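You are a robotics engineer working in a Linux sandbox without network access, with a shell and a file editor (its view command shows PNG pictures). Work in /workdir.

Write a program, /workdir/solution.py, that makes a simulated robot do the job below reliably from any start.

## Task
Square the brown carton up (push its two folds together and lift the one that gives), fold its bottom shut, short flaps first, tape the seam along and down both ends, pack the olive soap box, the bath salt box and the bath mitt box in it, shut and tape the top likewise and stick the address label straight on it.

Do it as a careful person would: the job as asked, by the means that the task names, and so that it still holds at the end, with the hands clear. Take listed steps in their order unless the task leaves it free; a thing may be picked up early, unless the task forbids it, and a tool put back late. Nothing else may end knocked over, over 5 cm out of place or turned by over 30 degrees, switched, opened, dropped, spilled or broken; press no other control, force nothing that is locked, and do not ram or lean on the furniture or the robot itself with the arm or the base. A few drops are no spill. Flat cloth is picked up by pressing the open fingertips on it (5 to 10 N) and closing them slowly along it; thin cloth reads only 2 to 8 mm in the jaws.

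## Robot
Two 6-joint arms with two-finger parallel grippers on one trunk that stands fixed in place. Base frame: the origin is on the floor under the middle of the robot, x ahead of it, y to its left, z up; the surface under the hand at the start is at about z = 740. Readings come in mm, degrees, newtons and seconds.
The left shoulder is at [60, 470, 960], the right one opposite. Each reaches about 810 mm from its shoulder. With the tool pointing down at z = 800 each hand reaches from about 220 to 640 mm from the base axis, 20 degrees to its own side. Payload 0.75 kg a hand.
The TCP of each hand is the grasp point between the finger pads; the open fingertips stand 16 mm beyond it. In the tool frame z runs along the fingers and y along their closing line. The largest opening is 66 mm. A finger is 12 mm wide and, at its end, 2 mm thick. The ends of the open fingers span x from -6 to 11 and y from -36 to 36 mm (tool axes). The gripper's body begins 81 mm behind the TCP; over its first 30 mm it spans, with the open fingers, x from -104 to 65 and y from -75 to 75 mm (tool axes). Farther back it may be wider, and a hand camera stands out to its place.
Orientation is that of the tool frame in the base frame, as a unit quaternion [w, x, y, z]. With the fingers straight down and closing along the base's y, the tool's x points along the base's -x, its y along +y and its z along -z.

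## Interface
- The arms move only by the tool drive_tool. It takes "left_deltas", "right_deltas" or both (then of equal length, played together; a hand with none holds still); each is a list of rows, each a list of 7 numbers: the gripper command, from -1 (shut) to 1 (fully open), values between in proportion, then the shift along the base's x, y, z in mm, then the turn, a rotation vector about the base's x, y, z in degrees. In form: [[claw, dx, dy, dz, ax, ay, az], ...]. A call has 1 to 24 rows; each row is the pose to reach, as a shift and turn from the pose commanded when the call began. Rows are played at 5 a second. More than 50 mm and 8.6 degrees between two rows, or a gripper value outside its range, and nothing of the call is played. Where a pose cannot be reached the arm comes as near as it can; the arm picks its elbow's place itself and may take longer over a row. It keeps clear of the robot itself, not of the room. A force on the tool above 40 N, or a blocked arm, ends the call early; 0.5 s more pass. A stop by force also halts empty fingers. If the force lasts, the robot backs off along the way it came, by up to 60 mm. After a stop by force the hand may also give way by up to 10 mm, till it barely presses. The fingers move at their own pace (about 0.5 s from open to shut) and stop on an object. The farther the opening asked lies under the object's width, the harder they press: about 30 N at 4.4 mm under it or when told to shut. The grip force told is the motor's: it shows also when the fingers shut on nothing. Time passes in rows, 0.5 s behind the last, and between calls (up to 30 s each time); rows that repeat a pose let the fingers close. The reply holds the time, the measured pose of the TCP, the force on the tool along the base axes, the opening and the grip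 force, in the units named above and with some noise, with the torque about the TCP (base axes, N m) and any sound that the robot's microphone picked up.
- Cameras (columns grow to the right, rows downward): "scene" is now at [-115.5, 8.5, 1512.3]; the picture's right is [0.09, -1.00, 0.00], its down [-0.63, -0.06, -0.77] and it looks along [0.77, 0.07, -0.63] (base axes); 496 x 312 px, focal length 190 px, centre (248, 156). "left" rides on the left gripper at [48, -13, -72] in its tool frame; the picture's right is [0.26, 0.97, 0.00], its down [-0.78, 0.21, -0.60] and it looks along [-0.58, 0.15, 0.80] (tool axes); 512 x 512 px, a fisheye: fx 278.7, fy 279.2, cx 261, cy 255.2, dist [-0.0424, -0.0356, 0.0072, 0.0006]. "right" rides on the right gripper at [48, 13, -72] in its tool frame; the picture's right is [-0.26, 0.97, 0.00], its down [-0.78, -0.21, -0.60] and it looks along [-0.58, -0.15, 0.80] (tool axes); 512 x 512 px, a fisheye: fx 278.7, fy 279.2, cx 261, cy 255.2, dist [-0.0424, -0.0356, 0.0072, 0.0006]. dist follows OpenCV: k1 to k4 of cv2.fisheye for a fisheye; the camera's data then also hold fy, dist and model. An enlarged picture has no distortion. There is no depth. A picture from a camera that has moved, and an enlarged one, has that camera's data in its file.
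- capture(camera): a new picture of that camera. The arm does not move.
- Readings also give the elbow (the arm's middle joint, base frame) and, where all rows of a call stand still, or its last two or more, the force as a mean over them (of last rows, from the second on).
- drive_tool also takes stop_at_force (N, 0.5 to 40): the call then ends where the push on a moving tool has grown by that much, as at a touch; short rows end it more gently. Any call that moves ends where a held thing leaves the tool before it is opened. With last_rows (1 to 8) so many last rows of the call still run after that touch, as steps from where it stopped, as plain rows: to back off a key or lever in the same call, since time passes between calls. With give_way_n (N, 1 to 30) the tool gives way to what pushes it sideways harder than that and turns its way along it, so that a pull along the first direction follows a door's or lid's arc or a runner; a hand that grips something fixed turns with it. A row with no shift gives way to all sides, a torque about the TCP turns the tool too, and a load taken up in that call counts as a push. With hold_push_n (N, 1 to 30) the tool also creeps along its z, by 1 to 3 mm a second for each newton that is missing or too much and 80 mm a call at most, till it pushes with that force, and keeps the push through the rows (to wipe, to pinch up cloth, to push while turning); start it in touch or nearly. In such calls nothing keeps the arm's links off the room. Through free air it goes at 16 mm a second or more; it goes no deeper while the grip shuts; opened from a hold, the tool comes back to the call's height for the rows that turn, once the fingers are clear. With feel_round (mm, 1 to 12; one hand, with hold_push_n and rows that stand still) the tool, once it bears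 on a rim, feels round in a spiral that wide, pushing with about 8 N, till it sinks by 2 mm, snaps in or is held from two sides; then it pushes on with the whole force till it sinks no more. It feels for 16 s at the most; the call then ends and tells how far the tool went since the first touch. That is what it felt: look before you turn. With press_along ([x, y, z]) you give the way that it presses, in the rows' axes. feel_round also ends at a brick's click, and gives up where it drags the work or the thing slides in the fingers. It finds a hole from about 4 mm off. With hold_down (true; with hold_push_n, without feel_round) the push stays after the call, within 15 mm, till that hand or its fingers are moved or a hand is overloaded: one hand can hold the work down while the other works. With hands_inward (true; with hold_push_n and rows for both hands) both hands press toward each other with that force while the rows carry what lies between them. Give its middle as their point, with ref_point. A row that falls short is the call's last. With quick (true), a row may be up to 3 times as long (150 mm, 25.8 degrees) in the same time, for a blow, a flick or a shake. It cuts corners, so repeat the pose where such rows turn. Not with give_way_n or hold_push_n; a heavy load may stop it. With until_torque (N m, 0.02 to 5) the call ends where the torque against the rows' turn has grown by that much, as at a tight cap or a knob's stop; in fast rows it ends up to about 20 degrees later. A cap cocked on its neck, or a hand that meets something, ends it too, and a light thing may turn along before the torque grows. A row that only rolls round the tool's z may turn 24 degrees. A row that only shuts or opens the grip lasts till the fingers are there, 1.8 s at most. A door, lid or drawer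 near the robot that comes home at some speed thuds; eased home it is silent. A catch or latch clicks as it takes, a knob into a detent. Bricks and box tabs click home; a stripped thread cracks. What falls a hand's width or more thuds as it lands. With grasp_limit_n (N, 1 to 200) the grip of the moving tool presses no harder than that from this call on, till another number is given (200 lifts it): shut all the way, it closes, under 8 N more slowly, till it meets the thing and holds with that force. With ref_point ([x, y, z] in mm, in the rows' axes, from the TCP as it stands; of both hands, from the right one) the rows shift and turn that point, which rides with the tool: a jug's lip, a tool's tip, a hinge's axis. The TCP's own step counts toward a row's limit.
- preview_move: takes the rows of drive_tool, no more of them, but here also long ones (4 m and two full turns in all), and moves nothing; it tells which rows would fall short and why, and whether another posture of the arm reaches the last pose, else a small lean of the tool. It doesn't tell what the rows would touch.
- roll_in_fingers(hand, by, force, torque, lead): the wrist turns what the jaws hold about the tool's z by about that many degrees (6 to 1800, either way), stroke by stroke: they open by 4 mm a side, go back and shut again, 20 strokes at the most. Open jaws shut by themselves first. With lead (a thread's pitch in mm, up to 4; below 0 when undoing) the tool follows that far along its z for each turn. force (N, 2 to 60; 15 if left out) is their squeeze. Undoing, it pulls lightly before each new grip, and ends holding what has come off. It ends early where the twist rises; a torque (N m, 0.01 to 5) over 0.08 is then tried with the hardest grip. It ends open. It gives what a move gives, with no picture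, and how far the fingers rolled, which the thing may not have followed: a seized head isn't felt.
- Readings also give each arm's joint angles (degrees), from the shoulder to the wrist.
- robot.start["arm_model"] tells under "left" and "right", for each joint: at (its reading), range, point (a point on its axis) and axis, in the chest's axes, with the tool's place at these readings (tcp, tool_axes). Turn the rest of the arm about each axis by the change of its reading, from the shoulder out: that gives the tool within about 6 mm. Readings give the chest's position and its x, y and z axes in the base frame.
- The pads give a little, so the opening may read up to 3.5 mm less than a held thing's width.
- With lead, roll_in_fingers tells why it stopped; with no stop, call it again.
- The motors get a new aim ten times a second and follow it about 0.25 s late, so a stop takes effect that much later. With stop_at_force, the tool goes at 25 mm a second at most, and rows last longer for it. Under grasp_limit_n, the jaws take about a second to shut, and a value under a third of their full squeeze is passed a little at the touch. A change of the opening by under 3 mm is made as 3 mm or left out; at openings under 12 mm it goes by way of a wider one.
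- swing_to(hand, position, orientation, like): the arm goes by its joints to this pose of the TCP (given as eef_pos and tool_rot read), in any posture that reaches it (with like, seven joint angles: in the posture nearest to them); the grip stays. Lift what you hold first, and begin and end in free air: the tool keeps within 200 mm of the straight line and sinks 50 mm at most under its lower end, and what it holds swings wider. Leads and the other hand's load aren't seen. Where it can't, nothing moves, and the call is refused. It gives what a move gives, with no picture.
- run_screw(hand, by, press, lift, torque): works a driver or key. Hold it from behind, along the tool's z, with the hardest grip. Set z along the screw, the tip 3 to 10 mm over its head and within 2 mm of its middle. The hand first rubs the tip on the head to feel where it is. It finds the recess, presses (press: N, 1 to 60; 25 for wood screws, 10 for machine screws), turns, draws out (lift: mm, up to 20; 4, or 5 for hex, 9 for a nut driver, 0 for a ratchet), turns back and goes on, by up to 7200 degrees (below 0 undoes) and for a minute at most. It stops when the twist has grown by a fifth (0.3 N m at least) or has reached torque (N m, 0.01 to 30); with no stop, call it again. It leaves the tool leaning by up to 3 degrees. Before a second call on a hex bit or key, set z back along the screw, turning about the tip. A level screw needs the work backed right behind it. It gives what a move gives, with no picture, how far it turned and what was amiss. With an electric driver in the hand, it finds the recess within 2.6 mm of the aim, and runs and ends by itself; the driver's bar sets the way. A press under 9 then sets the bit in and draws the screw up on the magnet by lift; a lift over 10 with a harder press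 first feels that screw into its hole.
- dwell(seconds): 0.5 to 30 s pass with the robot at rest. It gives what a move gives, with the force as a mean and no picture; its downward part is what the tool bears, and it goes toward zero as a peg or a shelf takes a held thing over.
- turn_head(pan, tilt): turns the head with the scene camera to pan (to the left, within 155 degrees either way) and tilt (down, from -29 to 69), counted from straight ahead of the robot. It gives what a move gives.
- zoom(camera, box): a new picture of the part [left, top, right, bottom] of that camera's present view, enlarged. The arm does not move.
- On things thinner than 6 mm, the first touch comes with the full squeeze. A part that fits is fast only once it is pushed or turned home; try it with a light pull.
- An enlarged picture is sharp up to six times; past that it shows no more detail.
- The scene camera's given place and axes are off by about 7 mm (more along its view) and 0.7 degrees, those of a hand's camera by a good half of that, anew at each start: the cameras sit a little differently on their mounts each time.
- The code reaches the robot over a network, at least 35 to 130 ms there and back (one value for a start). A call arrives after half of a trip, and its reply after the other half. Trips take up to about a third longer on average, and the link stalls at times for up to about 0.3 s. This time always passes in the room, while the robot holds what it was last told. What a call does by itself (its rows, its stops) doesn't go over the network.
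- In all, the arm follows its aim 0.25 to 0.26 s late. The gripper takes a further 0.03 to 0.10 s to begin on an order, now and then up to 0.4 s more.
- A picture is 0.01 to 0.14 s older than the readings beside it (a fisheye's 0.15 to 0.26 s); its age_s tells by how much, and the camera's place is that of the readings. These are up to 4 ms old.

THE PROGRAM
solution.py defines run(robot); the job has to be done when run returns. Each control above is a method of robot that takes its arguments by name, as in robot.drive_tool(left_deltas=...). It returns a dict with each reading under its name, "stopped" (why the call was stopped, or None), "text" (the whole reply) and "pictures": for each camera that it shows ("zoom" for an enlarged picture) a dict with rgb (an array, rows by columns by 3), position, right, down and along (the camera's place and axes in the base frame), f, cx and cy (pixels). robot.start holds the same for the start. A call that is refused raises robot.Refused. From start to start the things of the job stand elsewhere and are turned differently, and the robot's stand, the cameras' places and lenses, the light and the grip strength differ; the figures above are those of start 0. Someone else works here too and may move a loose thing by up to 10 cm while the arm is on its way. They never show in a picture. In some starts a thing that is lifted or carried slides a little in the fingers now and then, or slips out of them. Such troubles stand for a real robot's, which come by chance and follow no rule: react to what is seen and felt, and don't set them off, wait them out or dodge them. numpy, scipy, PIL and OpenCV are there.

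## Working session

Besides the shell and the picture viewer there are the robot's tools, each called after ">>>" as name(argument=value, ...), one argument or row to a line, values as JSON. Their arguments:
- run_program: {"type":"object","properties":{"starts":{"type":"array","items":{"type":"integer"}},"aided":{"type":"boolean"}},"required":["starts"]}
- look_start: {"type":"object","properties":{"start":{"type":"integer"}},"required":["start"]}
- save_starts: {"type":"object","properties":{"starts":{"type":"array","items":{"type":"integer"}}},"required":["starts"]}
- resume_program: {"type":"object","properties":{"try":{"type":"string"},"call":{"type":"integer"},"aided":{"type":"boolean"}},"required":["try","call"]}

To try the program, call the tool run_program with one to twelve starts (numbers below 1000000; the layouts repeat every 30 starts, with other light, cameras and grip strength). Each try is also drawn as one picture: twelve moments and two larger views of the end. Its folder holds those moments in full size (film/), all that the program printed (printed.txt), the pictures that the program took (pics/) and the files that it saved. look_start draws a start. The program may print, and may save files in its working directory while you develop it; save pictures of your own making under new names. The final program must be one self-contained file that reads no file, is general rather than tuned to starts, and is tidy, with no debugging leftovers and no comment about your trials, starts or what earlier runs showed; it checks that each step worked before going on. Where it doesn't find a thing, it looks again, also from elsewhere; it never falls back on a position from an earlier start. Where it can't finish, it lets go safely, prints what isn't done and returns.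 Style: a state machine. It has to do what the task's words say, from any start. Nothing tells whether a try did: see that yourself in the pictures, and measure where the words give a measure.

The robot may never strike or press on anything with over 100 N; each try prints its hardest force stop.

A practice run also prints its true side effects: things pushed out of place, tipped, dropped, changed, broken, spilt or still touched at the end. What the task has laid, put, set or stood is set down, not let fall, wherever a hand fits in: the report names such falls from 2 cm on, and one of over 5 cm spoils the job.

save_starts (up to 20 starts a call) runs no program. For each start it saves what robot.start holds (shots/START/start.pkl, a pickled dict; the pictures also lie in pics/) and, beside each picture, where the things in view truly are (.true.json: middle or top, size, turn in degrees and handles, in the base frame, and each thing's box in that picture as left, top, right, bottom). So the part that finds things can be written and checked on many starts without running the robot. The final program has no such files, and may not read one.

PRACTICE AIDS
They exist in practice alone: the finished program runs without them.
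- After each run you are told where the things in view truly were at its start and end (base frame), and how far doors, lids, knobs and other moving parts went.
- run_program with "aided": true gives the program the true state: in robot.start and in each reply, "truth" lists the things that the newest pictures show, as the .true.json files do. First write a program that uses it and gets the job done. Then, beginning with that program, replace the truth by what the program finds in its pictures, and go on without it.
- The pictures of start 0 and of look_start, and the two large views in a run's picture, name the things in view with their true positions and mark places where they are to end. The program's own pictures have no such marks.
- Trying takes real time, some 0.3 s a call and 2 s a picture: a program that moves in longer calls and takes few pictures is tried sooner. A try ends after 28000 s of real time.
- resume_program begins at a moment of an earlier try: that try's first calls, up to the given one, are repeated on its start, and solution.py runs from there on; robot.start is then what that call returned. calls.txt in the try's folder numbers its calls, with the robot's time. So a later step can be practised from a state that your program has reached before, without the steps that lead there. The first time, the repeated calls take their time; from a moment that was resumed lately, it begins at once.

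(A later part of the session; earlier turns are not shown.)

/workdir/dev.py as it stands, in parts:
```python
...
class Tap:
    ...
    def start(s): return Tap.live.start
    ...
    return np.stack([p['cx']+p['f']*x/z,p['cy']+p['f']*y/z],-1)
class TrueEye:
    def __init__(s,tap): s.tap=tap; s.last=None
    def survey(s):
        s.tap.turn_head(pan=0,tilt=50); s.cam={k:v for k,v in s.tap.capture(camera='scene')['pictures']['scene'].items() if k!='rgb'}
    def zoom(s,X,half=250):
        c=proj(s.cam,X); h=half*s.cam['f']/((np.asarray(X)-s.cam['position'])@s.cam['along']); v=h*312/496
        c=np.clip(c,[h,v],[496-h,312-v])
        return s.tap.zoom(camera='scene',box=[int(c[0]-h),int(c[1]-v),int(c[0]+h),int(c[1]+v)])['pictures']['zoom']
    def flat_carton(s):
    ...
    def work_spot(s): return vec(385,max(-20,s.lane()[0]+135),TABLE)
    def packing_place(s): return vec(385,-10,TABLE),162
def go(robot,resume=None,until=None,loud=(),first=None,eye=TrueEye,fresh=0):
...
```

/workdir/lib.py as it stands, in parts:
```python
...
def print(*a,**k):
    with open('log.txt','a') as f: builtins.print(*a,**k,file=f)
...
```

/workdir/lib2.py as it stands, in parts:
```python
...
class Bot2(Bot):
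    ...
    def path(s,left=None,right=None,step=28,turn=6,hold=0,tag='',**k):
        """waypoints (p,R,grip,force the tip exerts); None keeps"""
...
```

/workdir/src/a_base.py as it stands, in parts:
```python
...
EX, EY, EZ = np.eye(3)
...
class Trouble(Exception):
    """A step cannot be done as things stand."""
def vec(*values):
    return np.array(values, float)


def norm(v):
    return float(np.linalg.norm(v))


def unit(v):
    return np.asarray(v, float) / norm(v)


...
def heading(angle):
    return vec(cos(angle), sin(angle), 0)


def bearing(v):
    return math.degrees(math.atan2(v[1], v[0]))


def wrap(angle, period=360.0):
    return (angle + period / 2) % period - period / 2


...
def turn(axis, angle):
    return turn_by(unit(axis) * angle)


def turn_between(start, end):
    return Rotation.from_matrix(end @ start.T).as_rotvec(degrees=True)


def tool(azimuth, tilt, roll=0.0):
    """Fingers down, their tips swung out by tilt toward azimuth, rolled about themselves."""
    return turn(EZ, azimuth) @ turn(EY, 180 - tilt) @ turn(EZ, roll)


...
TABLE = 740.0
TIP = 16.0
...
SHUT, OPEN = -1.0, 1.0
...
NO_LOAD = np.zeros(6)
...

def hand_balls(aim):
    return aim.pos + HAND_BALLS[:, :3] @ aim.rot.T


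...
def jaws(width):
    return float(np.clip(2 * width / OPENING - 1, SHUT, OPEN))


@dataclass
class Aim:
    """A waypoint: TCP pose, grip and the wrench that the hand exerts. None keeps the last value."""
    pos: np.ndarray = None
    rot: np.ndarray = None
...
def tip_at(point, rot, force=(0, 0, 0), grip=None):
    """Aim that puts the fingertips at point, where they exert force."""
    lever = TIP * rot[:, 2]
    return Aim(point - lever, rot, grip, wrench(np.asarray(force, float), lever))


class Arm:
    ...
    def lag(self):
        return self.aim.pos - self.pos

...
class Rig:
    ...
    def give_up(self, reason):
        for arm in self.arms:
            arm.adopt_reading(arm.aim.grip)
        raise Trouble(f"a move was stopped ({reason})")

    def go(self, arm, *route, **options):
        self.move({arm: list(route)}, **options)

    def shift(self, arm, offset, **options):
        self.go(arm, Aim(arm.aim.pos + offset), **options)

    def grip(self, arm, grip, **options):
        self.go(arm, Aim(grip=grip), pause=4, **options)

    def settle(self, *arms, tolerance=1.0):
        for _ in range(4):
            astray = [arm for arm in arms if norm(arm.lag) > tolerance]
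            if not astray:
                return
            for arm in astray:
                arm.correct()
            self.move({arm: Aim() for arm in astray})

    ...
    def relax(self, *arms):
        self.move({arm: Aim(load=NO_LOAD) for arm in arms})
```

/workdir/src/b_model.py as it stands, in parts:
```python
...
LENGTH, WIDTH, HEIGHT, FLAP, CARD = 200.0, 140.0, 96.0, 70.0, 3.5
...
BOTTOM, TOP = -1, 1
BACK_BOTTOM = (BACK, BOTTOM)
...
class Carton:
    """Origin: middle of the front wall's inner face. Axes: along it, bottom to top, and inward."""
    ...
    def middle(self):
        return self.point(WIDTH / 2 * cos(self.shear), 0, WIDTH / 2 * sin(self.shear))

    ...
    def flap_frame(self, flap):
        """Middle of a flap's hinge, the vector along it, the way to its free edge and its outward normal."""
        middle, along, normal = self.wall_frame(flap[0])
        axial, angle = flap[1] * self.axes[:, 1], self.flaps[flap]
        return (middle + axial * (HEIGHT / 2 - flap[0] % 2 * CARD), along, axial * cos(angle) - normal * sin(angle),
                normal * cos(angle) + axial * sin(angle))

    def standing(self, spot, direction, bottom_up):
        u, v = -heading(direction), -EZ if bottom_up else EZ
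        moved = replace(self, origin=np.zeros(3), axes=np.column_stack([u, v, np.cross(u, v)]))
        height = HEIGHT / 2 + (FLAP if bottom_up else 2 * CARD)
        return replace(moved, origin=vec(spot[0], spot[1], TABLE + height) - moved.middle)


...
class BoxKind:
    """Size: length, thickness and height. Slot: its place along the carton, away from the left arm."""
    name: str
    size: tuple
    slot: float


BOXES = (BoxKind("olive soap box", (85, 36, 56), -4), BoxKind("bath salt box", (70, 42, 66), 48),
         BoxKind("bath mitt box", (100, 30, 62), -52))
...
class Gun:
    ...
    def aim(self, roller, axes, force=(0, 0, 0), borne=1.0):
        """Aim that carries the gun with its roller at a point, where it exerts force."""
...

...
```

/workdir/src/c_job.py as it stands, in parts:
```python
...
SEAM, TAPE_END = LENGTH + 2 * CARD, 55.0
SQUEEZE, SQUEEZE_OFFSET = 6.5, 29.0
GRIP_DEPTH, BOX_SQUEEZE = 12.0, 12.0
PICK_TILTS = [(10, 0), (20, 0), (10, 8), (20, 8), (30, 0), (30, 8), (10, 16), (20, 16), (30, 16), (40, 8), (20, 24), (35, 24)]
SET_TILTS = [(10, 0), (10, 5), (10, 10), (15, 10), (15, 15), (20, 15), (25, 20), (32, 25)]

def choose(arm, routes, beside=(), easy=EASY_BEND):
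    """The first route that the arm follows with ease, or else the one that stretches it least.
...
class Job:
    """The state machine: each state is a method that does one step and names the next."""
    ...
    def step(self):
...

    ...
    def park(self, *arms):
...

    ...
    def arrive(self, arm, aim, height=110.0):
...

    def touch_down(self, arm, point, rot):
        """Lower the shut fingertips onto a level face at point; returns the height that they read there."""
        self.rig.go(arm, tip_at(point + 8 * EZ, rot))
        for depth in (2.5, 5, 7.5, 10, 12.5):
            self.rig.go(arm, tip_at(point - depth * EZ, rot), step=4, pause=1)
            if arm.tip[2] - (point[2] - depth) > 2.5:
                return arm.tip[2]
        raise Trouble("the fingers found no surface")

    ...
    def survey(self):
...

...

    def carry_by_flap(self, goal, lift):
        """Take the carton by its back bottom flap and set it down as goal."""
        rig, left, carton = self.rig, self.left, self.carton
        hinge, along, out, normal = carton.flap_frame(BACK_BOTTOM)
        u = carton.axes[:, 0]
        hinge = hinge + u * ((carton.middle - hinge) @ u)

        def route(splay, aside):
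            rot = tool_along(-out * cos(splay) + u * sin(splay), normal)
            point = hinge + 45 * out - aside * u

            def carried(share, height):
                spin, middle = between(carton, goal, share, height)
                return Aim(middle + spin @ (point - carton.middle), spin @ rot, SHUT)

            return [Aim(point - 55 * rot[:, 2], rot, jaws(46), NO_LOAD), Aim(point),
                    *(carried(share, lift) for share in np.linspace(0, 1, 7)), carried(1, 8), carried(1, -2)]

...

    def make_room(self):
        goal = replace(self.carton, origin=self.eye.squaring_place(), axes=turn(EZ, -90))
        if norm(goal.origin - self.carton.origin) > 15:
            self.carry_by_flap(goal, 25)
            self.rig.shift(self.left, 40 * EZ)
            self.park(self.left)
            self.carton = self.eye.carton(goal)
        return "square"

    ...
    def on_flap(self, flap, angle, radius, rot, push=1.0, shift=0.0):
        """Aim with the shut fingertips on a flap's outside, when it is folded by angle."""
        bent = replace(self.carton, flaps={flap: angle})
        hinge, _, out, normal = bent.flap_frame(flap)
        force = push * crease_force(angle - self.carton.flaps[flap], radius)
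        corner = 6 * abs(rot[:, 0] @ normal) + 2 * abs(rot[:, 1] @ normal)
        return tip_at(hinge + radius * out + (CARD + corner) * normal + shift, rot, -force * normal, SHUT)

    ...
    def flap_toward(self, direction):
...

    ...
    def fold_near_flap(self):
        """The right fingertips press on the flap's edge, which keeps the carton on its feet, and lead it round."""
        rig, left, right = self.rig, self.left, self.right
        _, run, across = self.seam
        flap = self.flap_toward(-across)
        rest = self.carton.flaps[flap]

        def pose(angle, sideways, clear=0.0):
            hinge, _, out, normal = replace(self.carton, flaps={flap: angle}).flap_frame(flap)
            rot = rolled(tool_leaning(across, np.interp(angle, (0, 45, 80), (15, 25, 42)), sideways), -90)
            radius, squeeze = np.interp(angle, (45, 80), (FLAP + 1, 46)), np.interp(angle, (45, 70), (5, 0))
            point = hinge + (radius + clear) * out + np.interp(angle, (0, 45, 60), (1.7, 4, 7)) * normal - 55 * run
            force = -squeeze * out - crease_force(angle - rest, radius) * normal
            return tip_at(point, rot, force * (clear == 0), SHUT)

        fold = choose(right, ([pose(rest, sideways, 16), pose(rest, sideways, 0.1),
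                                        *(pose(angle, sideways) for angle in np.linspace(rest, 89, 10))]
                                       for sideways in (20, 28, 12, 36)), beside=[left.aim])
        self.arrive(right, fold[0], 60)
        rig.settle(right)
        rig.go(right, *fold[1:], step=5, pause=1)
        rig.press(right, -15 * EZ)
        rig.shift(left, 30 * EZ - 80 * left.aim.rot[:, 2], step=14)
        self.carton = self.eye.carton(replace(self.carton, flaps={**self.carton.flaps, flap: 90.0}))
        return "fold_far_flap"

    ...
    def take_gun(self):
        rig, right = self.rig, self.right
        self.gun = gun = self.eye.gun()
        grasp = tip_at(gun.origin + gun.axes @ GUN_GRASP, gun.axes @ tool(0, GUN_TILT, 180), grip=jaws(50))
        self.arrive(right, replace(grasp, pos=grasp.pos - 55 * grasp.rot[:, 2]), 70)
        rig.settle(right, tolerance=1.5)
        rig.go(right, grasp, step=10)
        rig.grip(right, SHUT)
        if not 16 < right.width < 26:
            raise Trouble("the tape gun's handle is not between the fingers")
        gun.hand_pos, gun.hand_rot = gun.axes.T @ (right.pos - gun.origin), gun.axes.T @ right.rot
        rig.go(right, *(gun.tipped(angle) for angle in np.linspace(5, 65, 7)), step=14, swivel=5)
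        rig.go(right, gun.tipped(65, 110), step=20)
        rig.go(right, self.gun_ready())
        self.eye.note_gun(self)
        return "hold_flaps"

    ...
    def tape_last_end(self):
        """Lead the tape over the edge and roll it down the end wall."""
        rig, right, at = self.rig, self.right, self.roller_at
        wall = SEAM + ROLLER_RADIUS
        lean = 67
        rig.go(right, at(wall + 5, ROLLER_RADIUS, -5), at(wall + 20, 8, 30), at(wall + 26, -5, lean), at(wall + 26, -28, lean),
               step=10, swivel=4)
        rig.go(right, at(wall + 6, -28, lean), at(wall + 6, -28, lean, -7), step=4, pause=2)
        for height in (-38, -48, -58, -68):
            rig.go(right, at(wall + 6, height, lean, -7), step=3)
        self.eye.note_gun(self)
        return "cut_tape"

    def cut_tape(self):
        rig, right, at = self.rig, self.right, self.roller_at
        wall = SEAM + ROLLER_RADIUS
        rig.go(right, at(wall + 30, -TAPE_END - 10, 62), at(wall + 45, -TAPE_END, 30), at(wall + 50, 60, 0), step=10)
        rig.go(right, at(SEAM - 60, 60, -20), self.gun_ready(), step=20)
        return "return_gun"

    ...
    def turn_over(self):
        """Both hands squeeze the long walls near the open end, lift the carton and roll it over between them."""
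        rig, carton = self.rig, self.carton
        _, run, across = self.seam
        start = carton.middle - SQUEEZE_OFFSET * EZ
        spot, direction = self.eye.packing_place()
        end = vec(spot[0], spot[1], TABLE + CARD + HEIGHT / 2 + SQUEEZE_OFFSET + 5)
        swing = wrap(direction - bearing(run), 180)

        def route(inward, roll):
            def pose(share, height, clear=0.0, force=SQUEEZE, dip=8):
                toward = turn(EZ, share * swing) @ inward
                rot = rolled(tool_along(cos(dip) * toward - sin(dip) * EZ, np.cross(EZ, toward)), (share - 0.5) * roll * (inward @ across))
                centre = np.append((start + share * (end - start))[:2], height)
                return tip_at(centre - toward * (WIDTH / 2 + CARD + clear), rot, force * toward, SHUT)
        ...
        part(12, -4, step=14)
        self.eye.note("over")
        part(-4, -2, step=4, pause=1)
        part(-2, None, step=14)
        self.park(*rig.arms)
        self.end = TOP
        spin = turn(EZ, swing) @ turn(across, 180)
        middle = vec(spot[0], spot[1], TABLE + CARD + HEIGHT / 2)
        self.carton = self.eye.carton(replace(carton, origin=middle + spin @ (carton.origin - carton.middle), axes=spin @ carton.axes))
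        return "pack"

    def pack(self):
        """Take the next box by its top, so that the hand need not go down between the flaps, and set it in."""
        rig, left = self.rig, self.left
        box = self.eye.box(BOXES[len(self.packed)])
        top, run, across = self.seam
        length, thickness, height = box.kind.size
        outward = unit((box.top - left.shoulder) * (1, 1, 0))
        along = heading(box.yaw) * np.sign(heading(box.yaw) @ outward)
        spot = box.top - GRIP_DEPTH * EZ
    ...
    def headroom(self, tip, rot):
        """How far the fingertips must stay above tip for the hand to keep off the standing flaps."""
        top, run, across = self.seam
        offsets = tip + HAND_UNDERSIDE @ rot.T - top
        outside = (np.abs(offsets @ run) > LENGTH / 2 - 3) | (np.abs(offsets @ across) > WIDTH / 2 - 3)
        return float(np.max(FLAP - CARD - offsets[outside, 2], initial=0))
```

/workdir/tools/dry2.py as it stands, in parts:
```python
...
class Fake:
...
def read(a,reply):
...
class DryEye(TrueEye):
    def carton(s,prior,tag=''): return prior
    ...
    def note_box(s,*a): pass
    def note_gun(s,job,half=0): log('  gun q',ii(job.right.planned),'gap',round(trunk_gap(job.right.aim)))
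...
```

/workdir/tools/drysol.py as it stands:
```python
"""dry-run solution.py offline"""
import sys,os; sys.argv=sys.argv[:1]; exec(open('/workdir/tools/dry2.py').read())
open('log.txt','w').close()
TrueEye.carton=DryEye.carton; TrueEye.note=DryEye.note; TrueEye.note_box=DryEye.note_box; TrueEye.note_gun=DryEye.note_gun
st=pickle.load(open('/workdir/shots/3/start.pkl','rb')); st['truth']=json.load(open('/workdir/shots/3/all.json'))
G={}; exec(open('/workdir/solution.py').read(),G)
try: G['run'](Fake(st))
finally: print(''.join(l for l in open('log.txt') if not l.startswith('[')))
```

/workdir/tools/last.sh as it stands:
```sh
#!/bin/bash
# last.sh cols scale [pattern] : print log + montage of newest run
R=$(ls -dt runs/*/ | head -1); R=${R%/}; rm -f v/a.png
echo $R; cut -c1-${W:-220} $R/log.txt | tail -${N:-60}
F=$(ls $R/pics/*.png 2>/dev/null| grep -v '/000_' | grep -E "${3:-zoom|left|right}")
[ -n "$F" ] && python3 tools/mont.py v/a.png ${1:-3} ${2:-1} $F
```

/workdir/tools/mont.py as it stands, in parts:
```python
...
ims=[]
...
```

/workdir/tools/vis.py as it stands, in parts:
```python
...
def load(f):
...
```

View /workdir/v/a.png

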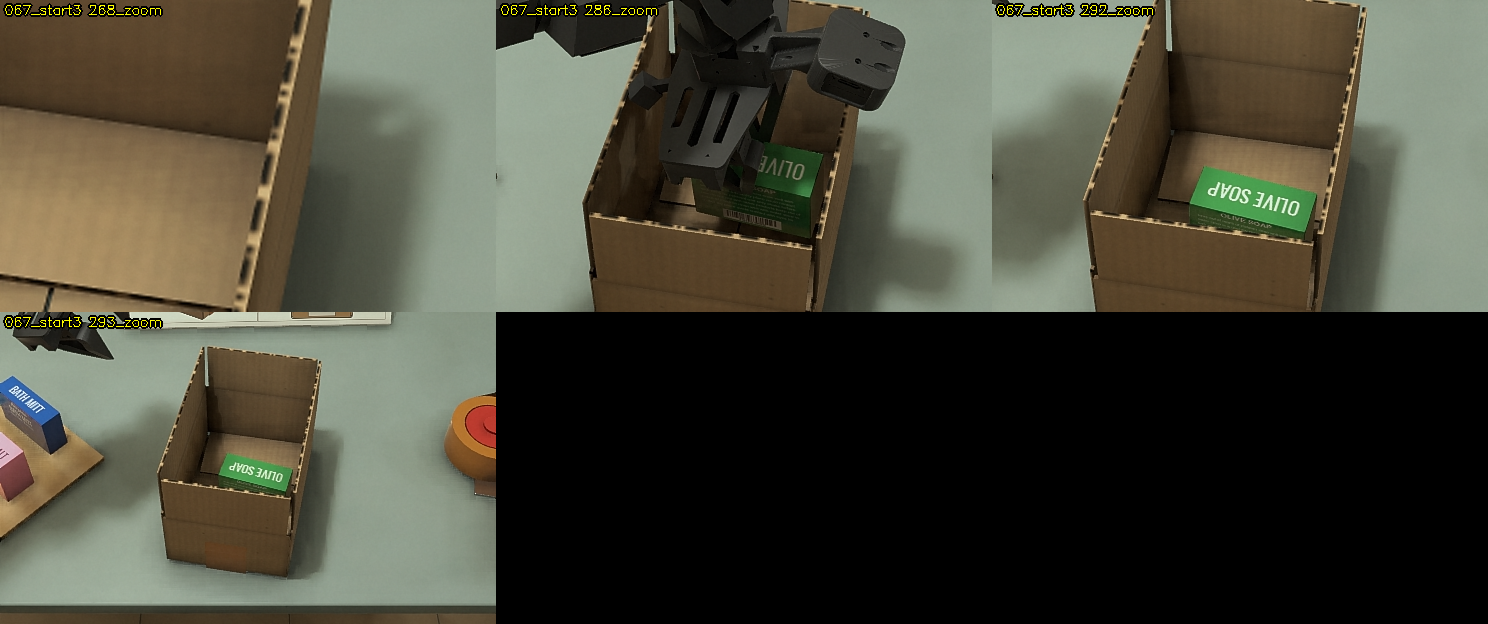

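```bash
cd /workdir
python3 - <<'E'
p='src/c_job.py'; s=open(p).read()
s=s[:s.index("    def pack(self):")]
s=s.replace('''axes=spin @ carton.axes))
        return "pack"''','''axes=spin @ carton.axes))
        return "draw_near"''')
s=s.replace('spot, direction = self.eye.packing_place()\n        end =','spot, direction = self.eye.turning_place()\n        end =')
s+='''    def draw_near(self):
        """Slide the open carton to where the left hand can reach straight down into it."""
        spot, direction = self.eye.packing_place()
        _, run, across = self.seam
        goal = self.carton.moved(spot, wrap(direction - bearing(run), 180))
        if norm(goal.middle - self.carton.middle) > 14 or norm(turn_between(self.carton.axes, goal.axes)) > 6:
            self.carry_by_flap(self.flap_toward(across), goal, 2)
            self.park(self.left)
            self.carton = self.eye.carton(goal)
        return "pack"

    def pack(self):
        """Take the next box by its top, so that the hand need not go down between the flaps, and set it in."""
        rig, left = self.rig, self.left
        box = self.eye.box(BOXES[len(self.packed)])
        top, run, across = self.seam
        length, thickness, height = box.kind.size
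        outward = unit((box.top - left.shoulder) * (1, 1, 0))
        along = heading(box.yaw) * np.sign(heading(box.yaw) @ outward)
        spot = box.top - GRIP_DEPTH * EZ + (length - 55) / 3 * along

        def pitched(direction, pitch, bank, away):
            return turn(direction, bank * np.sign(np.cross(EZ, direction) @ away)) @ tool(bearing(direction), pitch)

        above, grasp = choose(left, ([tip_at(spot + 45 * EZ, rot, grip=OPEN), tip_at(spot, rot)]
                                     for pitch, bank in PICK_TILTS for rot in [pitched(along, pitch, bank, outward)]))
        self.arrive(left, above, 60)
        rig.go(left, grasp, step=10)
        rig.settle(left, tolerance=2)
        rig.grip(left, SHUT, grasp_limit_n=BOX_SQUEEZE)
        if not thickness - 5 < left.width < thickness + 4:
            raise Trouble(f"the {box.kind.name} is not between the fingers")

        def over_slot(z, aside, pitch, bank):
            point = self.carton.middle - box.kind.slot * run - aside * across
            return tip_at(np.append(point[:2], z), pitched(-across, pitch, bank, -run), 1.5 * EZ)

        rim, floor = top[2] + FLAP, TABLE + 2 * CARD + height - GRIP_DEPTH
        high, = choose(left, ([over_slot(rim + height + 2, 16 - pitch / 2, pitch, bank)] for pitch, bank in CARRY_TILTS))
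        low, = choose(left, ([over_slot(rim - 68, 20, pitch, bank)] for pitch, bank in box.kind.tilts), easy=50)
        beside = replace(high, pos=high.pos + 150 * across)
        rig.go(left, tip_at(spot + 20 * EZ, grasp.rot, 1.5 * EZ), step=8)
        rig.go(left, tip_at(spot + 85 * EZ - 25 * outward, grasp.rot, 1.5 * EZ), beside, high, step=22)
        rig.go(left, low, step=10, swivel=3)
        rig.settle(left, tolerance=2)
        print("tip", left.tip, np.round(left.planned))
        while left.aim.pos[2] + TIP > floor - 5 and left.lag[2] > -6:
            rig.shift(left, -7 * EZ, step=3.5)
        self.eye.note_box(self, box)
        rig.relax(left)
        rig.grip(left, jaws(thickness + 12), grasp_limit_n=200)
        rig.go(left, *(replace(aim, load=NO_LOAD) for aim in (low, high, beside)), step=16, swivel=4)
        self.eye.note_box(self, box)
        self.packed.append(box.kind)
        self.carton = self.eye.carton(self.carton)
        return "pack" if len(self.packed) < len(BOXES) else "fold_short_flaps"
'''
s=s.replace("GRIP_DEPTH, BOX_SQUEEZE = 12.0","GRIP_DEPTH, BOX_SQUEEZE = 13.0")
s=s.replace("PICK_TILTS = [(10, 0), (20, 0), (10, 8), (20, 8), (30, 0), (30, 8), (10, 16),","PICK_TILTS = [(3, 0), (12, 0), (20, 0), (10, 8), (20, 8), (30, 0), (30, 8), (10, 16),")
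s=s.replace("SET_TILTS = [(10, 0), (10, 5), (10, 10), (15, 10), (15, 15), (20, 15), (25, 20), (32, 25)]","CARRY_TILTS = [(3, 0), (8, 5), (12, 10), (16, 15), (20, 20), (26, 25)]")
old=s[s.index("    def carry_by_flap("):s.index("    def make_room(")]
new=old.replace("def carry_by_flap(self, goal, lift)","def carry_by_flap(self, flap, goal, lift)").replace("by its back bottom flap","by a long flap").replace("flap_frame(BACK_BOTTOM)","flap_frame(flap)")
new=new.replace("        u = carton.axes[:, 0]\n","        u = unit(along) * np.sign(along @ (hinge - left.shoulder))\n").replace("carried(1, 8)","carried(1, min(lift, 8))")
s=s.replace(old,new).replace("self.carry_by_flap(goal,","self.carry_by_flap(BACK_BOTTOM, goal,")
open(p,'w').write(s)
p='src/a_base.py'; s=open(p).read()
i=s.index("HAND_UNDERSIDE"); j=s.index("\n\ndef hand_balls"); s=s[:i]+s[j:]
s=s.replace('''            if not astray:
                return
''','''            if not astray:
                return
            if any(norm(arm.lag) > 14 for arm in astray):
                self.give_up("something is in the way")
''')
open(p,'w').write(s)
p='src/b_model.py'; s=open(p).read()
s=s.replace('''    """Size: length, thickness and height. Slot: its place along the carton, away from the left arm."""''','''    """Its length, thickness and height; its place along the carton; the hand's tilts that fit in there."""''')
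s=s.replace("    slot: float\n","    slot: float\n    tilts: tuple\n")
i=s.index("BOXES = "); j=s.index("\n\n@dataclass\nclass Box:")
s=s[:i]+'''BOXES = (BoxKind("olive soap box", (85, 36, 56), -2, ((3, 0), (6, 3), (8, 6))),
         BoxKind("bath salt box", (70, 42, 66), 48, ((3, 10), (5, 15), (8, 20))),
         BoxKind("bath mitt box", (100, 30, 62), -50, ((3, 0), (8, 0))))
'''+s[j:]
s=s.replace("    def standing(self",'''    def moved(self, spot, angle):
        """The same carton, slid to spot and turned by angle."""
        spin = turn(EZ, angle)
        return replace(self, origin=np.append(spot[:2], self.middle[2]) + spin @ (self.origin - self.middle), axes=spin @ self.axes)

    def standing(self''')
open(p,'w').write(s)
p='dev.py'; s=open(p).read()
s=s.replace("    def packing_place(s): return vec(385,-10,TABLE),162","    def turning_place(s): return vec(385,-10,TABLE),162\n    def packing_place(s): return PLACE")
s=s.replace("class TrueEye:","PLACE=vec(345,20,TABLE),160\nclass TrueEye:")
open(p,'w').write(s)
E
cat > tools/scan.py <<'E'
"""scan.py B|T x,y,h ... : dry-run the folding and taping at work spots, print least elbow bend and trunk gap per state"""
import sys,os; args=sys.argv[1:]; sys.argv=sys.argv[:1]; exec(open('/workdir/tools/dry2.py').read())
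Job.step=stp
n=int(os.environ.get('S',3))
st=pickle.load(open(f'/workdir/shots/{n}/start.pkl','rb')); st['truth']=json.load(open(f'/workdir/shots/{n}/all.json'))
for a in args[1:]:
    x,y,h=map(float,a.split(','))
    tap=Tap(Fake(st)); job=Job(tap,DryEye(tap)); tap.rig=job.rig; cur[:]=[job]; job.park(*job.rig.arms); job.eye.survey()
    job.end=BOTTOM if args[0]=='B' else TOP
    job.carton=Carton(np.zeros(3),np.eye(3),88.).standing((x,y),h,job.end==BOTTOM)
    if job.end==BOTTOM: job.carton.flaps[BACK_BOTTOM]=-42.
    o=[]
    for name in ['pack']*3*(job.end==TOP)+'fold_short_flaps fold_near_flap fold_far_flap take_gun hold_flaps tape_first_end tape_seam tape_last_end cut_tape'.split():
        low.clear(); job.state=name
        try: job.step()
        except Trouble as e: o.append(f'{name[-8:]}!{str(e)[-24:]}'); continue
        o.append(''.join(w[:2] for w in name.split('_')[-2:])+':'+'/'.join(f"{low[k]:.0f}" if k in low else '-' for k in 'lr')+(f" g{low['gap']:.0f}" if low['gap']<10 else ''))
    print(args[0],a,*o)
E
python3 tools/scan.py T 345,20,160 345,50,160 345,-20,160 385,20,160 385,50,160 410,40,160 345,20,150 385,20,150 345,20,140; python3 tools/scan.py B 345,20,160 345,-30,160 385,-20,150 385,20,160 410,-20,160 345,20,150 345,60,160
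```

```text
T 345,20,160 pa:59/- pa:58/- pa:61/- rt_flaps! of the left arm's reach nefl:67/65 fafl:101/92 tagu:-/73 hofl:91/- fien:-/74 tase:99/85 laen:-/81 g-16 cuta:-/73 g-9
T 345,50,160 pa:57/- pa:61/- pa:71/- rt_flaps! of the left arm's reach nefl:73/56 fafl:101/86 tagu:-/66 hofl:98/- fien:-/68 tase:103/79 laen:-/71 g-16 cuta:-/66 g-9
T 345,-20,160 pa:54/- pa:51/- pa:59/- rt_flaps! of the left arm's reach nefl:69/74 fafl:99/99 tagu:-/80 hofl:80/- fien:-/81 tase:91/92 laen:-/93 g-16 cuta:-/80 g-9
T 385,20,160 pa:52/- pa:57/- pa:65/- rt_flaps!of the right arm's reach nefl:69/54 fafl:98/82 tagu:-/60 hofl:87/- fien:-/62 tase:89/75 laen:-/85 g-16 cuta:-/60 g-9
T 385,50,160 pa:60/- pa:59/- pa:63/- rt_flaps!of the right arm's reach nefl:63/55 fafl:101/82 tagu:-/52 hofl:94/- fien:-/55 tase:93/68 laen:-/75 g-16 cuta:-/52 g-9
T 410,40,160 pa:53/- pa:58/- pa:65/- rt_flaps!of the right arm's reach nefl:66/53 fafl:96/78 tagu:-/44 hofl:89/- fien:-/47 tase:85/63 laen:-/80 g-16 cuta:-/44 g-9
T 345,20,150 pa:59/- pa:58/- pa:63/- shfl:84/66 nefl:79/75 fafl:97/101 tagu:-/85 hofl:96/- fien:-/87 tase:87/93 laen:-/52 g-16 cuta:-/56 g-9
T 385,20,150 pa:53/- pa:58/- pa:55/- shfl:76/54 nefl:71/65 fafl:87/92 tagu:-/75 hofl:91/- fien:-/77 tase:75/85 laen:-/56 g-16 cuta:-/60 g-9
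T 345,20,140 pa:58/- pa:56/- pa:65/- shfl:82/83 nefl:77/83 fafl:81/101 tagu:-/95 hofl:99/- fien:-/96 tase:71/96 last_end!t reach [137. 204. 981.] cut_tape!t reach [137. 204. 971.]
B 345,20,160 shfl:79/51 nefl:71/55 fafl:101/90 tagu:-/61 hofl:82/- fien:-/64 tase:95/76 laen:-/79 cuta:-/61
B 345,-30,160 shfl:64/56 nefl:55/65 fafl:93/97 tagu:-/71 hofl:67/- fien:-/73 tase:81/85 laen:-/93 cuta:-/71
B 385,-20,150 shfl:57/57 nefl:46/62 fafl:76/97 tagu:-/71 hofl:71/- fien:-/73 tase:66/83 laen:-/70 cuta:-/71
B 385,20,160 rt_flaps!of the right arm's reach nefl:73/58 fafl:93/86 tagu:-/46 hofl:77/- fien:-/49 tase:87/65 laen:-/82 cuta:-/46
B 410,-20,160 rt_flaps!of the right arm's reach nefl:73/54 fafl:80/79 tagu:-/45 hofl:61/- fien:-/48 tase:74/66 laen:-/87 cuta:-/45
B 345,20,150 shfl:78/64 nefl:70/64 fafl:93/98 tagu:-/75 hofl:87/- fien:-/77 tase:85/85 laen:-/48 cuta:-/54
B 345,60,160 shfl:88/37 nefl:81/58 fafl:101/86 tagu:-/50 hofl:91/- fien:-/53 tase:102/67 laen:-/64 cuta:-/50
```

```bash
cd /workdir && python3 - <<'E'
p='src/c_job.py'; s=open(p).read()
old=s[s.index("        lean = 67\n"):s.index('        self.eye.note_gun(self)\n        return "cut_tape"')]
new='''        route = choose(right, ([at(wall + 5, ROLLER_RADIUS, -5), at(wall + 20, 8, 30), at(wall + 24, -5, lean), at(wall + 24, -28, lean),
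                                at(wall + 6, -28, lean), at(wall + 6, -28, lean, -7), at(wall + 6, -depth, lean, -7)]
                               for lean, depth in ((67, 68), (63, 68), (60, 66), (58, 62), (56, 60))), easy=62)
        rig.go(right, *route[:4], step=10, swivel=4)
        rig.go(right, *route[4:6], step=4, pause=2)
        rig.go(right, route[6], step=2.5, pause=1)
'''
s=s.replace(old,new)
s=s.replace('''        rig.go(right, at(wall + 30, -TAPE_END - 10, 62), at(wall + 45, -TAPE_END, 30), at(wall + 50, 60, 0), step=10)
''','''        rig.go(right, at(wall + 28, -TAPE_END - 5, 54), at(wall + 45, -TAPE_END, 30), at(wall + 50, 60, 0), step=10)
''')
s=s.replace('''    def touch_down(self''','''    def withdraw(self, arm, back, up):
        """Draw the hand back along its fingers and up, less far up where the arm would be stretched."""
        rig = self.rig
        away = arm.aim.pos - back * arm.aim.rot[:, 2]
        homeward = unit((arm.shoulder - away) * (1, 1, 0))
        rig.go(arm, *choose(arm, ([Aim(arm.aim.pos - 25 * arm.aim.rot[:, 2] + 8 * EZ, load=NO_LOAD), Aim(away + up * EZ + inward * homeward)]
                                  for inward in (0, 15, 30, 45))), step=14)

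    def touch_down(self''')
s=s.replace("        rig.shift(left, 30 * EZ - 80 * left.aim.rot[:, 2], step=14)\n","        self.withdraw(left, 80, 30)\n")
open(p,'w').write(s)
p='tools/scan.py'; s=open(p).read()
s=s.replace("tape_last_end cut_tape'.split():","tape_last_end cut_tape return_gun'.split()+['turn_over']*(job.end==BOTTOM):")
s=s.replace("        low.clear(); job.state=name\n","        low.clear(); job.state=name; job.eye.turning_place=lambda:(vec(max(x,385),y,TABLE),162)\n")
open(p,'w').write(s)
E
python3 tools/scan.py T 345,20,150 345,55,150 345,55,155 370,55,153 410,40,150 410,0,150 410,55,147; python3 tools/scan.py B 345,20,150 345,55,150 345,55,154  365,55,152 365,20,150 365,-40,150 410,20,148 410,-20,148 410,-60,148 385,-60,150
```

```text
T 345,20,150 pa:59/- pa:58/- pa:63/- shfl:84/66 nefl:79/75 fafl:97/101 tagu:-/85 hofl:96/- fien:-/87 tase:87/93 laen:-/61 cuta:-/64 regu:86/87
T 345,55,150 pa:60/- pa:60/- pa:74/- shfl:93/58 nefl:88/67 fafl:100/94 tagu:-/78 hofl:104/- fien:-/80 tase:91/87 laen:-/43 cuta:-/47 regu:90/82
T 345,55,155 pa:59/- pa:62/- pa:73/- shfl:94/52 nefl:88/61 fafl:101/90 tagu:-/72 hofl:102/- fien:-/74 tase:98/82 laen:-/61 cuta:-/64 regu:97/75
T 370,55,153 pa:65/- pa:54/- pa:69/- shfl:89/45 nefl:84/56 fafl:98/86 tagu:-/68 hofl:100/- fien:-/70 tase:89/79 laen:-/57 cuta:-/60 regu:88/72
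T 410,40,150 pa:53/- pa:58/- pa:56/- shfl:76/36 nefl:71/55 fafl:81/83 tagu:-/64 hofl:93/- fien:-/66 tase:69/75 laen:-/57 cuta:-/60 regu:68/68
T 410,0,150 pa:52/- pa:53/- pa:59/- shfl:64/49 nefl:59/62 fafl:77/90 tagu:-/71 hofl:83/- fien:-/73 tase:63/83 laen:-/71 cuta:-/71 regu:61/75
T 410,55,147 pa:59/- pa:54/- pa:61/- shfl:79/42 nefl:74/55 fafl:77/82 tagu:-/65 hofl:97/- fien:-/67 tase:66/75 last_end!of the right arm's reach cuta:-/39 regu:64/69
B 345,20,150 shfl:78/64 nefl:70/64 fafl:93/98 tagu:-/75 hofl:87/- fien:-/77 tase:85/85 laen:-/55 cuta:-/61 regu:82/78 urn_over!ned over where it stands
B 345,55,150 shfl:86/55 nefl:79/57 fafl:97/92 tagu:-/68 hofl:94/- fien:-/70 tase:89/78 last_end!of the right arm's reach cuta:-/43 regu:86/71 urn_over!ned over where it stands
B 345,55,154 shfl:87/56 nefl:79/55 fafl:101/88 tagu:-/62 hofl:93/- fien:-/65 tase:95/74 laen:-/52 cuta:-/58 regu:92/66 tuov:94/101
B 365,55,152 shfl:83/52 nefl:75/59 fafl:95/86 tagu:-/59 hofl:92/- fien:-/62 tase:87/72 laen:-/46 cuta:-/53 regu:84/64 tuov:86/101
B 365,20,150 shfl:74/56 nefl:66/58 fafl:89/94 tagu:-/69 hofl:84/- fien:-/72 tase:79/81 laen:-/57 cuta:-/63 regu:76/73 tuov:79/101
B 365,-40,150 shfl:55/68 nefl:54/72 fafl:77/101 tagu:-/79 hofl:68/- fien:-/81 tase:68/91 laen:-/76 cuta:-/79 regu:66/82 tuov:70/101
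B 410,20,148 shfl:63/51 nefl:60/54 fafl:71/86 tagu:-/59 hofl:79/- fien:-/61 tase:60/72 laen:-/54 cuta:-/59 regu:56/63 tuov:58/101
B 410,-20,148 shfl:55/55 nefl:54/56 fafl:66/93 tagu:-/66 hofl:68/- fien:-/69 tase:67/79 laen:-/67 cuta:-/66 regu:68/70 urn_over!ned over where it stands
B 410,-60,148 shfl:56/57 nefl:57/65 fafl:56/98 tagu:-/72 hofl:54/- fien:-/74 tase:59/85 laen:-/81 cuta:-/72 regu:61/75 urn_over!ned over where it stands
B 385,-60,150 shfl:57/54 nefl:58/70 fafl:67/101 tagu:-/77 hofl:58/- fien:-/79 tase:56/89 laen:-/84 cuta:-/77 regu:53/79 tuov:58/101
```

```bash
cd /workdir && python3 - <<'E'
import json,numpy as np
edge={0:242,1:320,2:262,3:248,4:244,5:220,6:230,7:250,8:320,9:236,10:256,11:238,12:228,13:250,14:210,15:220,16:250,17:294,18:252,19:0,20:264,21:240,22:220,23:254,24:292,25:302,26:308,27:294,28:246,29:224}
hd=lambda a:np.array([np.cos(np.radians(a)),np.sin(np.radians(a))])
for n in range(30):
    T={t['name']:t for t in json.load(open(f'shots/{n}/all.json'))}
    def pts(t):
        k=np.linspace(-.5,.5,9); return np.array([np.array(t['centre'][:2])+i*t['size'][0]*hd(t['yaw'])+j*t['size'][1]*hd(t['yaw']+90) for i in k for j in k])
    B=np.vstack([pts(t) for k,t in T.items() if k.endswith(' box')]); b=B[B[:,1].argmin()]
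    g=T['red tape gun']; 
    bd=pts(T['gift board']) if 'gift board' in T else B; d=bd[bd[:,1].argmin()]
    l=T.get('address label',{}); c=T['brown carton inside']
    print(n,'edge',edge[n],'gun',g['centre'][:2],g['yaw'],'box',b.round(),'board',d.round(),'carton',c['top'][:2],c['yaw'],'label',l.get('centre',[0,0])[:2],l.get('yaw'))
E
```

```text
0 edge 242 gun [424.0, -161.0] 1.0 box [398. 440.] board [391. 411.] carton [352.0, 247.0] -69.0 label [409.0, -316.0] -117.0
1 edge 320 gun [531.0, -242.0] -1.0 box [569. 317.] board [569. 317.] carton [472.0, 128.0] -95.0 label [478.0, -431.0] -99.0
2 edge 262 gun [479.0, -286.0] -3.0 box [312. 242.] board [299. 216.] carton [437.0, 89.0] -108.0 label [467.0, -453.0] -77.0
3 edge 248 gun [432.0, -338.0] -8.0 box [485. 220.] board [461. 168.] carton [439.0, 23.0] -89.0 label [475.0, -552.0] -69.0
4 edge 244 gun [483.0, -173.0] 3.0 box [497. 381.] board [559. 351.] carton [347.0, 108.0] -79.0 label [424.0, -371.0] -83.0
5 edge 220 gun [424.0, -241.0] 3.0 box [349. 271.] board [349. 271.] carton [368.0, 83.0] -97.0 label [405.0, -412.0] -83.0
6 edge 230 gun [420.0, -310.0] 0.0 box [454. 262.] board [411. 224.] carton [330.0, 68.0] -96.0 label [432.0, -455.0] -90.0
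7 edge 250 gun [497.0, -172.0] -4.0 box [482. 397.] board [464. 343.] carton [438.0, 144.0] -90.0 label [435.0, -373.0] -91.0
8 edge 320 gun [489.0, -354.0] -11.0 box [422. 154.] board [414. 125.] carton [475.0, -2.0] -108.0 label [525.0, -557.0] -70.0
9 edge 236 gun [433.0, -336.0] -14.0 box [531. 165.] board [531. 165.] carton [414.0, -46.0] -72.0 label [462.0, -558.0] -67.0
10 edge 256 gun [425.0, -163.0] -2.0 box [480. 472.] board [558. 418.] carton [392.0, 183.0] -76.0 label [432.0, -325.0] -81.0
11 edge 238 gun [432.0, -284.0] 5.0 box [549. 194.] board [574. 176.] carton [420.0, 48.0] -91.0 label [454.0, -458.0] -83.0
12 edge 228 gun [446.0, -283.0] -7.0 box [436. 214.] board [430. 184.] carton [343.0, 24.0] -84.0 label [405.0, -483.0] -67.0
13 edge 250 gun [443.0, -224.0] 3.0 box [514. 296.] board [577. 266.] carton [395.0, 110.0] -77.0 label [424.0, -429.0] -87.0
14 edge 210 gun [426.0, -241.0] 10.0 box [434. 247.] board [459. 230.] carton [357.0, 85.0] -86.0 label [406.0, -430.0] -78.0
15 edge 220 gun [432.0, -284.0] -8.0 box [345. 237.] board [398. 191.] carton [356.0, 69.0] -119.0 label [373.0, -499.0] -74.0
16 edge 250 gun [441.0, -326.0] -11.0 box [411. 223.] board [360. 195.] carton [362.0, -4.0] -64.0 label [439.0, -510.0] -118.0
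17 edge 294 gun [496.0, -234.0] -4.0 box [629. 288.] board [617. 260.] carton [444.0, 80.0] -92.0 label [466.0, -434.0] -78.0
18 edge 252 gun [464.0, -197.0] -2.0 box [491. 262.] board [466. 246.] carton [409.0, 107.0] -83.0 label [424.0, -397.0] -62.0
19 edge 0 gun [464.0, -230.0] 2.0 box [384. 372.] board [382. 342.] carton [392.0, 190.0] -85.0 label [473.0, -387.0] -96.0
20 edge 264 gun [465.0, -269.0] 1.0 box [504. 244.] board [566. 214.] carton [364.0, 66.0] -71.0 label [429.0, -452.0] -120.0
21 edge 240 gun [447.0, -149.0] -4.0 box [500. 469.] board [494. 411.] carton [396.0, 256.0] -128.0 label [383.0, -322.0] -90.0
22 edge 220 gun [445.0, -190.0] 8.0 box [508. 350.] board [533. 333.] carton [361.0, 149.0] -94.0 label [365.0, -369.0] -95.0
23 edge 254 gun [429.0, -237.0] 4.0 box [452. 250.] board [448. 220.] carton [411.0, 94.0] -92.0 label [428.0, -436.0] -76.0
24 edge 292 gun [494.0, -141.0] 7.0 box [492. 381.] board [480. 352.] carton [473.0, 196.0] -135.0 label [517.0, -326.0] -109.0
25 edge 302 gun [538.0, -379.0] -3.0 box [439. 174.] board [468. 112.] carton [424.0, -22.0] -113.0 label [522.0, -546.0] -88.0
26 edge 308 gun [527.0, -228.0] 0.0 box [556. 271.] board [565. 242.] carton [441.0, 107.0] -81.0 label [474.0, -440.0] -84.0
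27 edge 294 gun [512.0, -141.0] 10.0 box [518. 378.] board [539. 356.] carton [455.0, 164.0] -85.0 label [506.0, -309.0] -102.0
28 edge 246 gun [454.0, -230.0] 7.0 box [433. 320.] board [418. 293.] carton [422.0, 89.0] -98.0 label [443.0, -411.0] -89.0
29 edge 224 gun [427.0, -205.0] 12.0 box [496. 282.] board [498. 252.] carton [373.0, 123.0] -91.0 label [449.0, -388.0] -80.0
```

```bash
cd /workdir && sed -i 's/^PLACE=.*/PLACE=vec(355,25,TABLE),152/' dev.py && cat > solution.py <<'E'
import sys; sys.path.insert(0,'/workdir')
from dev import *
def run(robot):
    s=go(robot,resume=('066',221),first='draw_near',until='take_gun',loud=('pack',))
E
python3 tools/drysol.py
```

```text
== draw_near @221
== pack @230
tip [343.8   8.3 845. ] [ 57.  43.  63.   3.  73. -61.]
== pack @256
tip [388.  -15.2 845. ] [ 57.  45.  58.  -2.  66. -61.]
== pack @280
tip [301.5  30.8 845. ] [ 60.  34.  78.   3.  66. -59.]
== fold_short_flaps @305
== fold_near_flap @314
== fold_far_flap @320
== take_gun @329
```

>>> resume_program(
  try="066_start3",
  call=221,
  aided=true,
)

```text
start 3: the program ran to its end; ended at 601 s after 113 calls; force stops 0; side effects: none; picture: runs/068_start3/film.png
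truly, at the start (base frame, mm): olive soap box middle [395.0, 375.0, 776.0], turned -132.0 degrees; brown carton inside top [439.0, 23.0, 813.0], turned -89.0 degrees; bath salt box middle [426.0, 293.0, 781.0], turned -132.0 degrees; bath mitt box middle [507.0, 267.0, 779.0], turned -132.0 degrees; address label middle [475.0, -552.0, 815.0], turned -69.0 degrees; brown carton back bottom flap middle [400.0, -118.0, 751.0], turned to 0.0 degrees (shut 90.0, open 0.0); brown carton back wall middle [484.0, -116.0, 751.0], turned to 178.0 degrees (shut 90.0, open 0.0); brown carton front bottom flap middle [397.0, 22.0, 742.0], turned to 0.0 degrees (shut 90.0, open 0.0); brown carton left bottom flap middle [400.0, 52.0, 748.0], turned to 0.0 degrees (shut 90.0, open 0.0); brown carton left wall middle [480.0, 54.0, 748.0], turned to 2.0 degrees (shut 90.0, open 0.0); brown carton back top flap middle [568.0, -114.0, 751.0], turned to 0.0 degrees (shut 90.0, open 0.0); red tape gun middle [432.0, -338.0, 769.0], turned -8.0 degrees; gift board middle [439.0, 308.0, 744.0], turned -132.0 degrees; brown carton front top flap middle [565.0, 26.0, 742.0], turned to 0.0 degrees (shut 90.0, open 0.0); brown carton left top flap middle [560.0, 56.0, 748.0], turned to 0.0 degrees (shut 90.0, open 0.0)
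truly, at the end (base frame, mm): brown carton middle [325.0, -33.0, 790.0], turned 154.0 degrees; olive soap box middle [347.0, 19.0, 772.0], turned 62.0 degrees; brown carton inside top [356.0, 31.0, 748.0], turned 154.0 degrees; bath salt box middle [405.0, -8.0, 780.0], turned 60.0 degrees; bath mitt box middle [312.0, 35.0, 778.0], turned 58.0 degrees; address label middle [475.0, -552.0, 815.0], turned -69.0 degrees; label feeder middle [511.0, -538.0, 777.0], turned -69.0 degrees
truly, parts that move: brown carton back bottom flap turns from 90 (shut) to 0 (open) degrees: 0 at the start, 0 to 90.3 on the way, 90 at the end; brown carton back wall turns from 90 (shut) to 0 (open) degrees: 178 at the start, 87.3 to 178 on the way, 87.4 at the end; brown carton front bottom flap turns from 90 (shut) to 0 (open) degrees: 0 at the start, 0 to 90.2 on the way, 90 at the end; brown carton left bottom flap turns from 90 (shut) to 0 (open) degrees: 0 at the start, 0 to 89.9 on the way, 89.7 at the end; brown carton left wall turns from 90 (shut) to 0 (open) degrees: 2 at the start, 2 to 92.7 on the way, 92.6 at the end; brown carton back top flap turns from 90 (shut) to 0 (open) degrees: 0 at the start, -0.4 to 62.1 on the way, 29.3 at the end; brown carton front top flap turns from 90 (shut) to 0 (open) degrees: 0 at the start, -1.3 to 90 on the way, 52 at the end; brown carton left top flap turns from 90 (shut) to 0 (open) degrees: 0 at the start, -1.3 to 89.7 on the way, 88.1 at the end
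```

```bash
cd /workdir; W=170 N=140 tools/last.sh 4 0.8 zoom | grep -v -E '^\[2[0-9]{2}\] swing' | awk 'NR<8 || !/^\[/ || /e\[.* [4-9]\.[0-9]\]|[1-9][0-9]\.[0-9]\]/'
```

```text
runs/068_start3
== draw_near @221
  carried[227] mid(342,27,791) u153 uz=0 vz=90 th=88 B(90,90,90,90) T(1,0,0,0) err 2 n11
  look[235] mid(344,26,790) u152 uz=0 vz=90 th=88 B(90,90,90,90) T(2,0,1,0) err 0 n1
== pack @235
[237] drive L p(402,382,854) e[0.4 0.6 2.2] F(1,0,4) w65.9 
[238] drive L p(400,382,808) e[-1.   0.6  1.1] F(2,0,3) w65.9 
[241] drive L p(398,220,960) e[ 61.6 201.6 -26.9] F(-7,6,-4) w35.8 
tip [333.5   8.6 846.6] [ 58.  41.  65.   3.  72. -61.]
[253] drive L p(334,7,799) e[ 0.1 -2.6  7.9] F(-1,1,11) w35.8 
  box 254 254 slot,w (-1,-17) [743.0, 800.0] yaw 0 tilt 0
[255] drive L p(334,7,798) e[ 0.2 -2.8  6.5] F(2,-3,11) w36.0 
[256] drive L p(334,6,798) e[ 0.3 -3.3  6.5] F(4,-6,0) w47.7 
  box 258 258 slot,w (-2,-16) [744.0, 800.0] yaw 0 tilt 0
  look[259] mid(343,25,791) u152 uz=-0 vz=90 th=88 B(90,90,90,90) T(1,0,0,0) err 2 n11
== pack @259
[265] drive L p(437,184,969) e[ 56.4 182.1 -27.2] F(-8,6,-4) w41.4 
tip [377.1 -13.3 845.9] [ 58.  44.  61.  -3.  65. -59.]
[274] drive L p(377,-14,819) e[ 1.9 -1.3  7.1] F(1,-2,4) w41.4 
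  box 275 275 slot,w (54,-18) [749.0, 824.0] yaw 1 tilt 12
[277] drive L p(378,-14,819) e[ 2.8 -1.2  7.3] F(-2,4,-1) w54.5 
  box 279 279 slot,w (59,-19) [747.0, 813.0] yaw 1 tilt 0
  look[280] mid(344,25,791) u153 uz=-0 vz=90 th=88 B(90,90,90,90) T(1,0,0,-1) err 2 n10
== pack @280
[286] drive L p(400,203,966) e[107.  167.  -27.3] F(0,0,-7) w28.8 
tip [289.7  31.  843.4] [ 61.  33.  80.   3.  65. -57.]
[295] drive L p(290,29,831) e[-0.1 -2.1  4.7] F(1,0,14) w28.8 
[296] drive L p(293,27,832) e[ 2.5 -4.1 12.7] F(1,3,22) w28.8 
  box 297 297 slot,w (-46,-11) [767.0, 834.0] yaw -1 tilt 3
[298] drive L p(294,26,832) e[ 3.6 -4.9 12.9] F(2,0,22) w28.8 
[299] drive L p(294,26,832) e[ 3.3 -4.8 13.1] F(-2,3,-1) w41.9 
  box 301 301 slot,w (-44,-13) [747.0, 809.0] yaw -1 tilt 0
  look[302] mid(344,25,791) u153 uz=-0 vz=90 th=88 B(90,90,90,90) T(1,0,0,-1) err 2 n10
== fold_short_flaps @302
  folded[308] mid(344,25,790) u153 uz=-0 vz=90 th=88 B(90,90,90,90) T(-1,102,0,74) err 2 n11
  over[312] mid(347,26,790) u151 uz=-0 vz=90 th=88 B(90,90,90,90) T(-1,107,0,80) err 2 n11
  held[315] mid(352,24,790) u149 uz=-0 vz=90 th=88 B(90,90,90,90) T(-1,105,0,77) err 3 n11
== fold_near_flap @315
  look[323] mid(361,32,790) u153 uz=-0 vz=90 th=93 B(90,90,90,90) T(82,95,0,89) err 2 n11
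== fold_far_flap @323
  shut[329] mid(358,30,790) u155 uz=-0 vz=90 th=93 B(90,90,90,90) T(90,90,58,90) err 2 n11
  look[332] mid(359,30,790) u154 uz=-0 vz=90 th=93 B(90,90,90,90) T(52,89,29,88) err 3 n11
== take_gun @334
```

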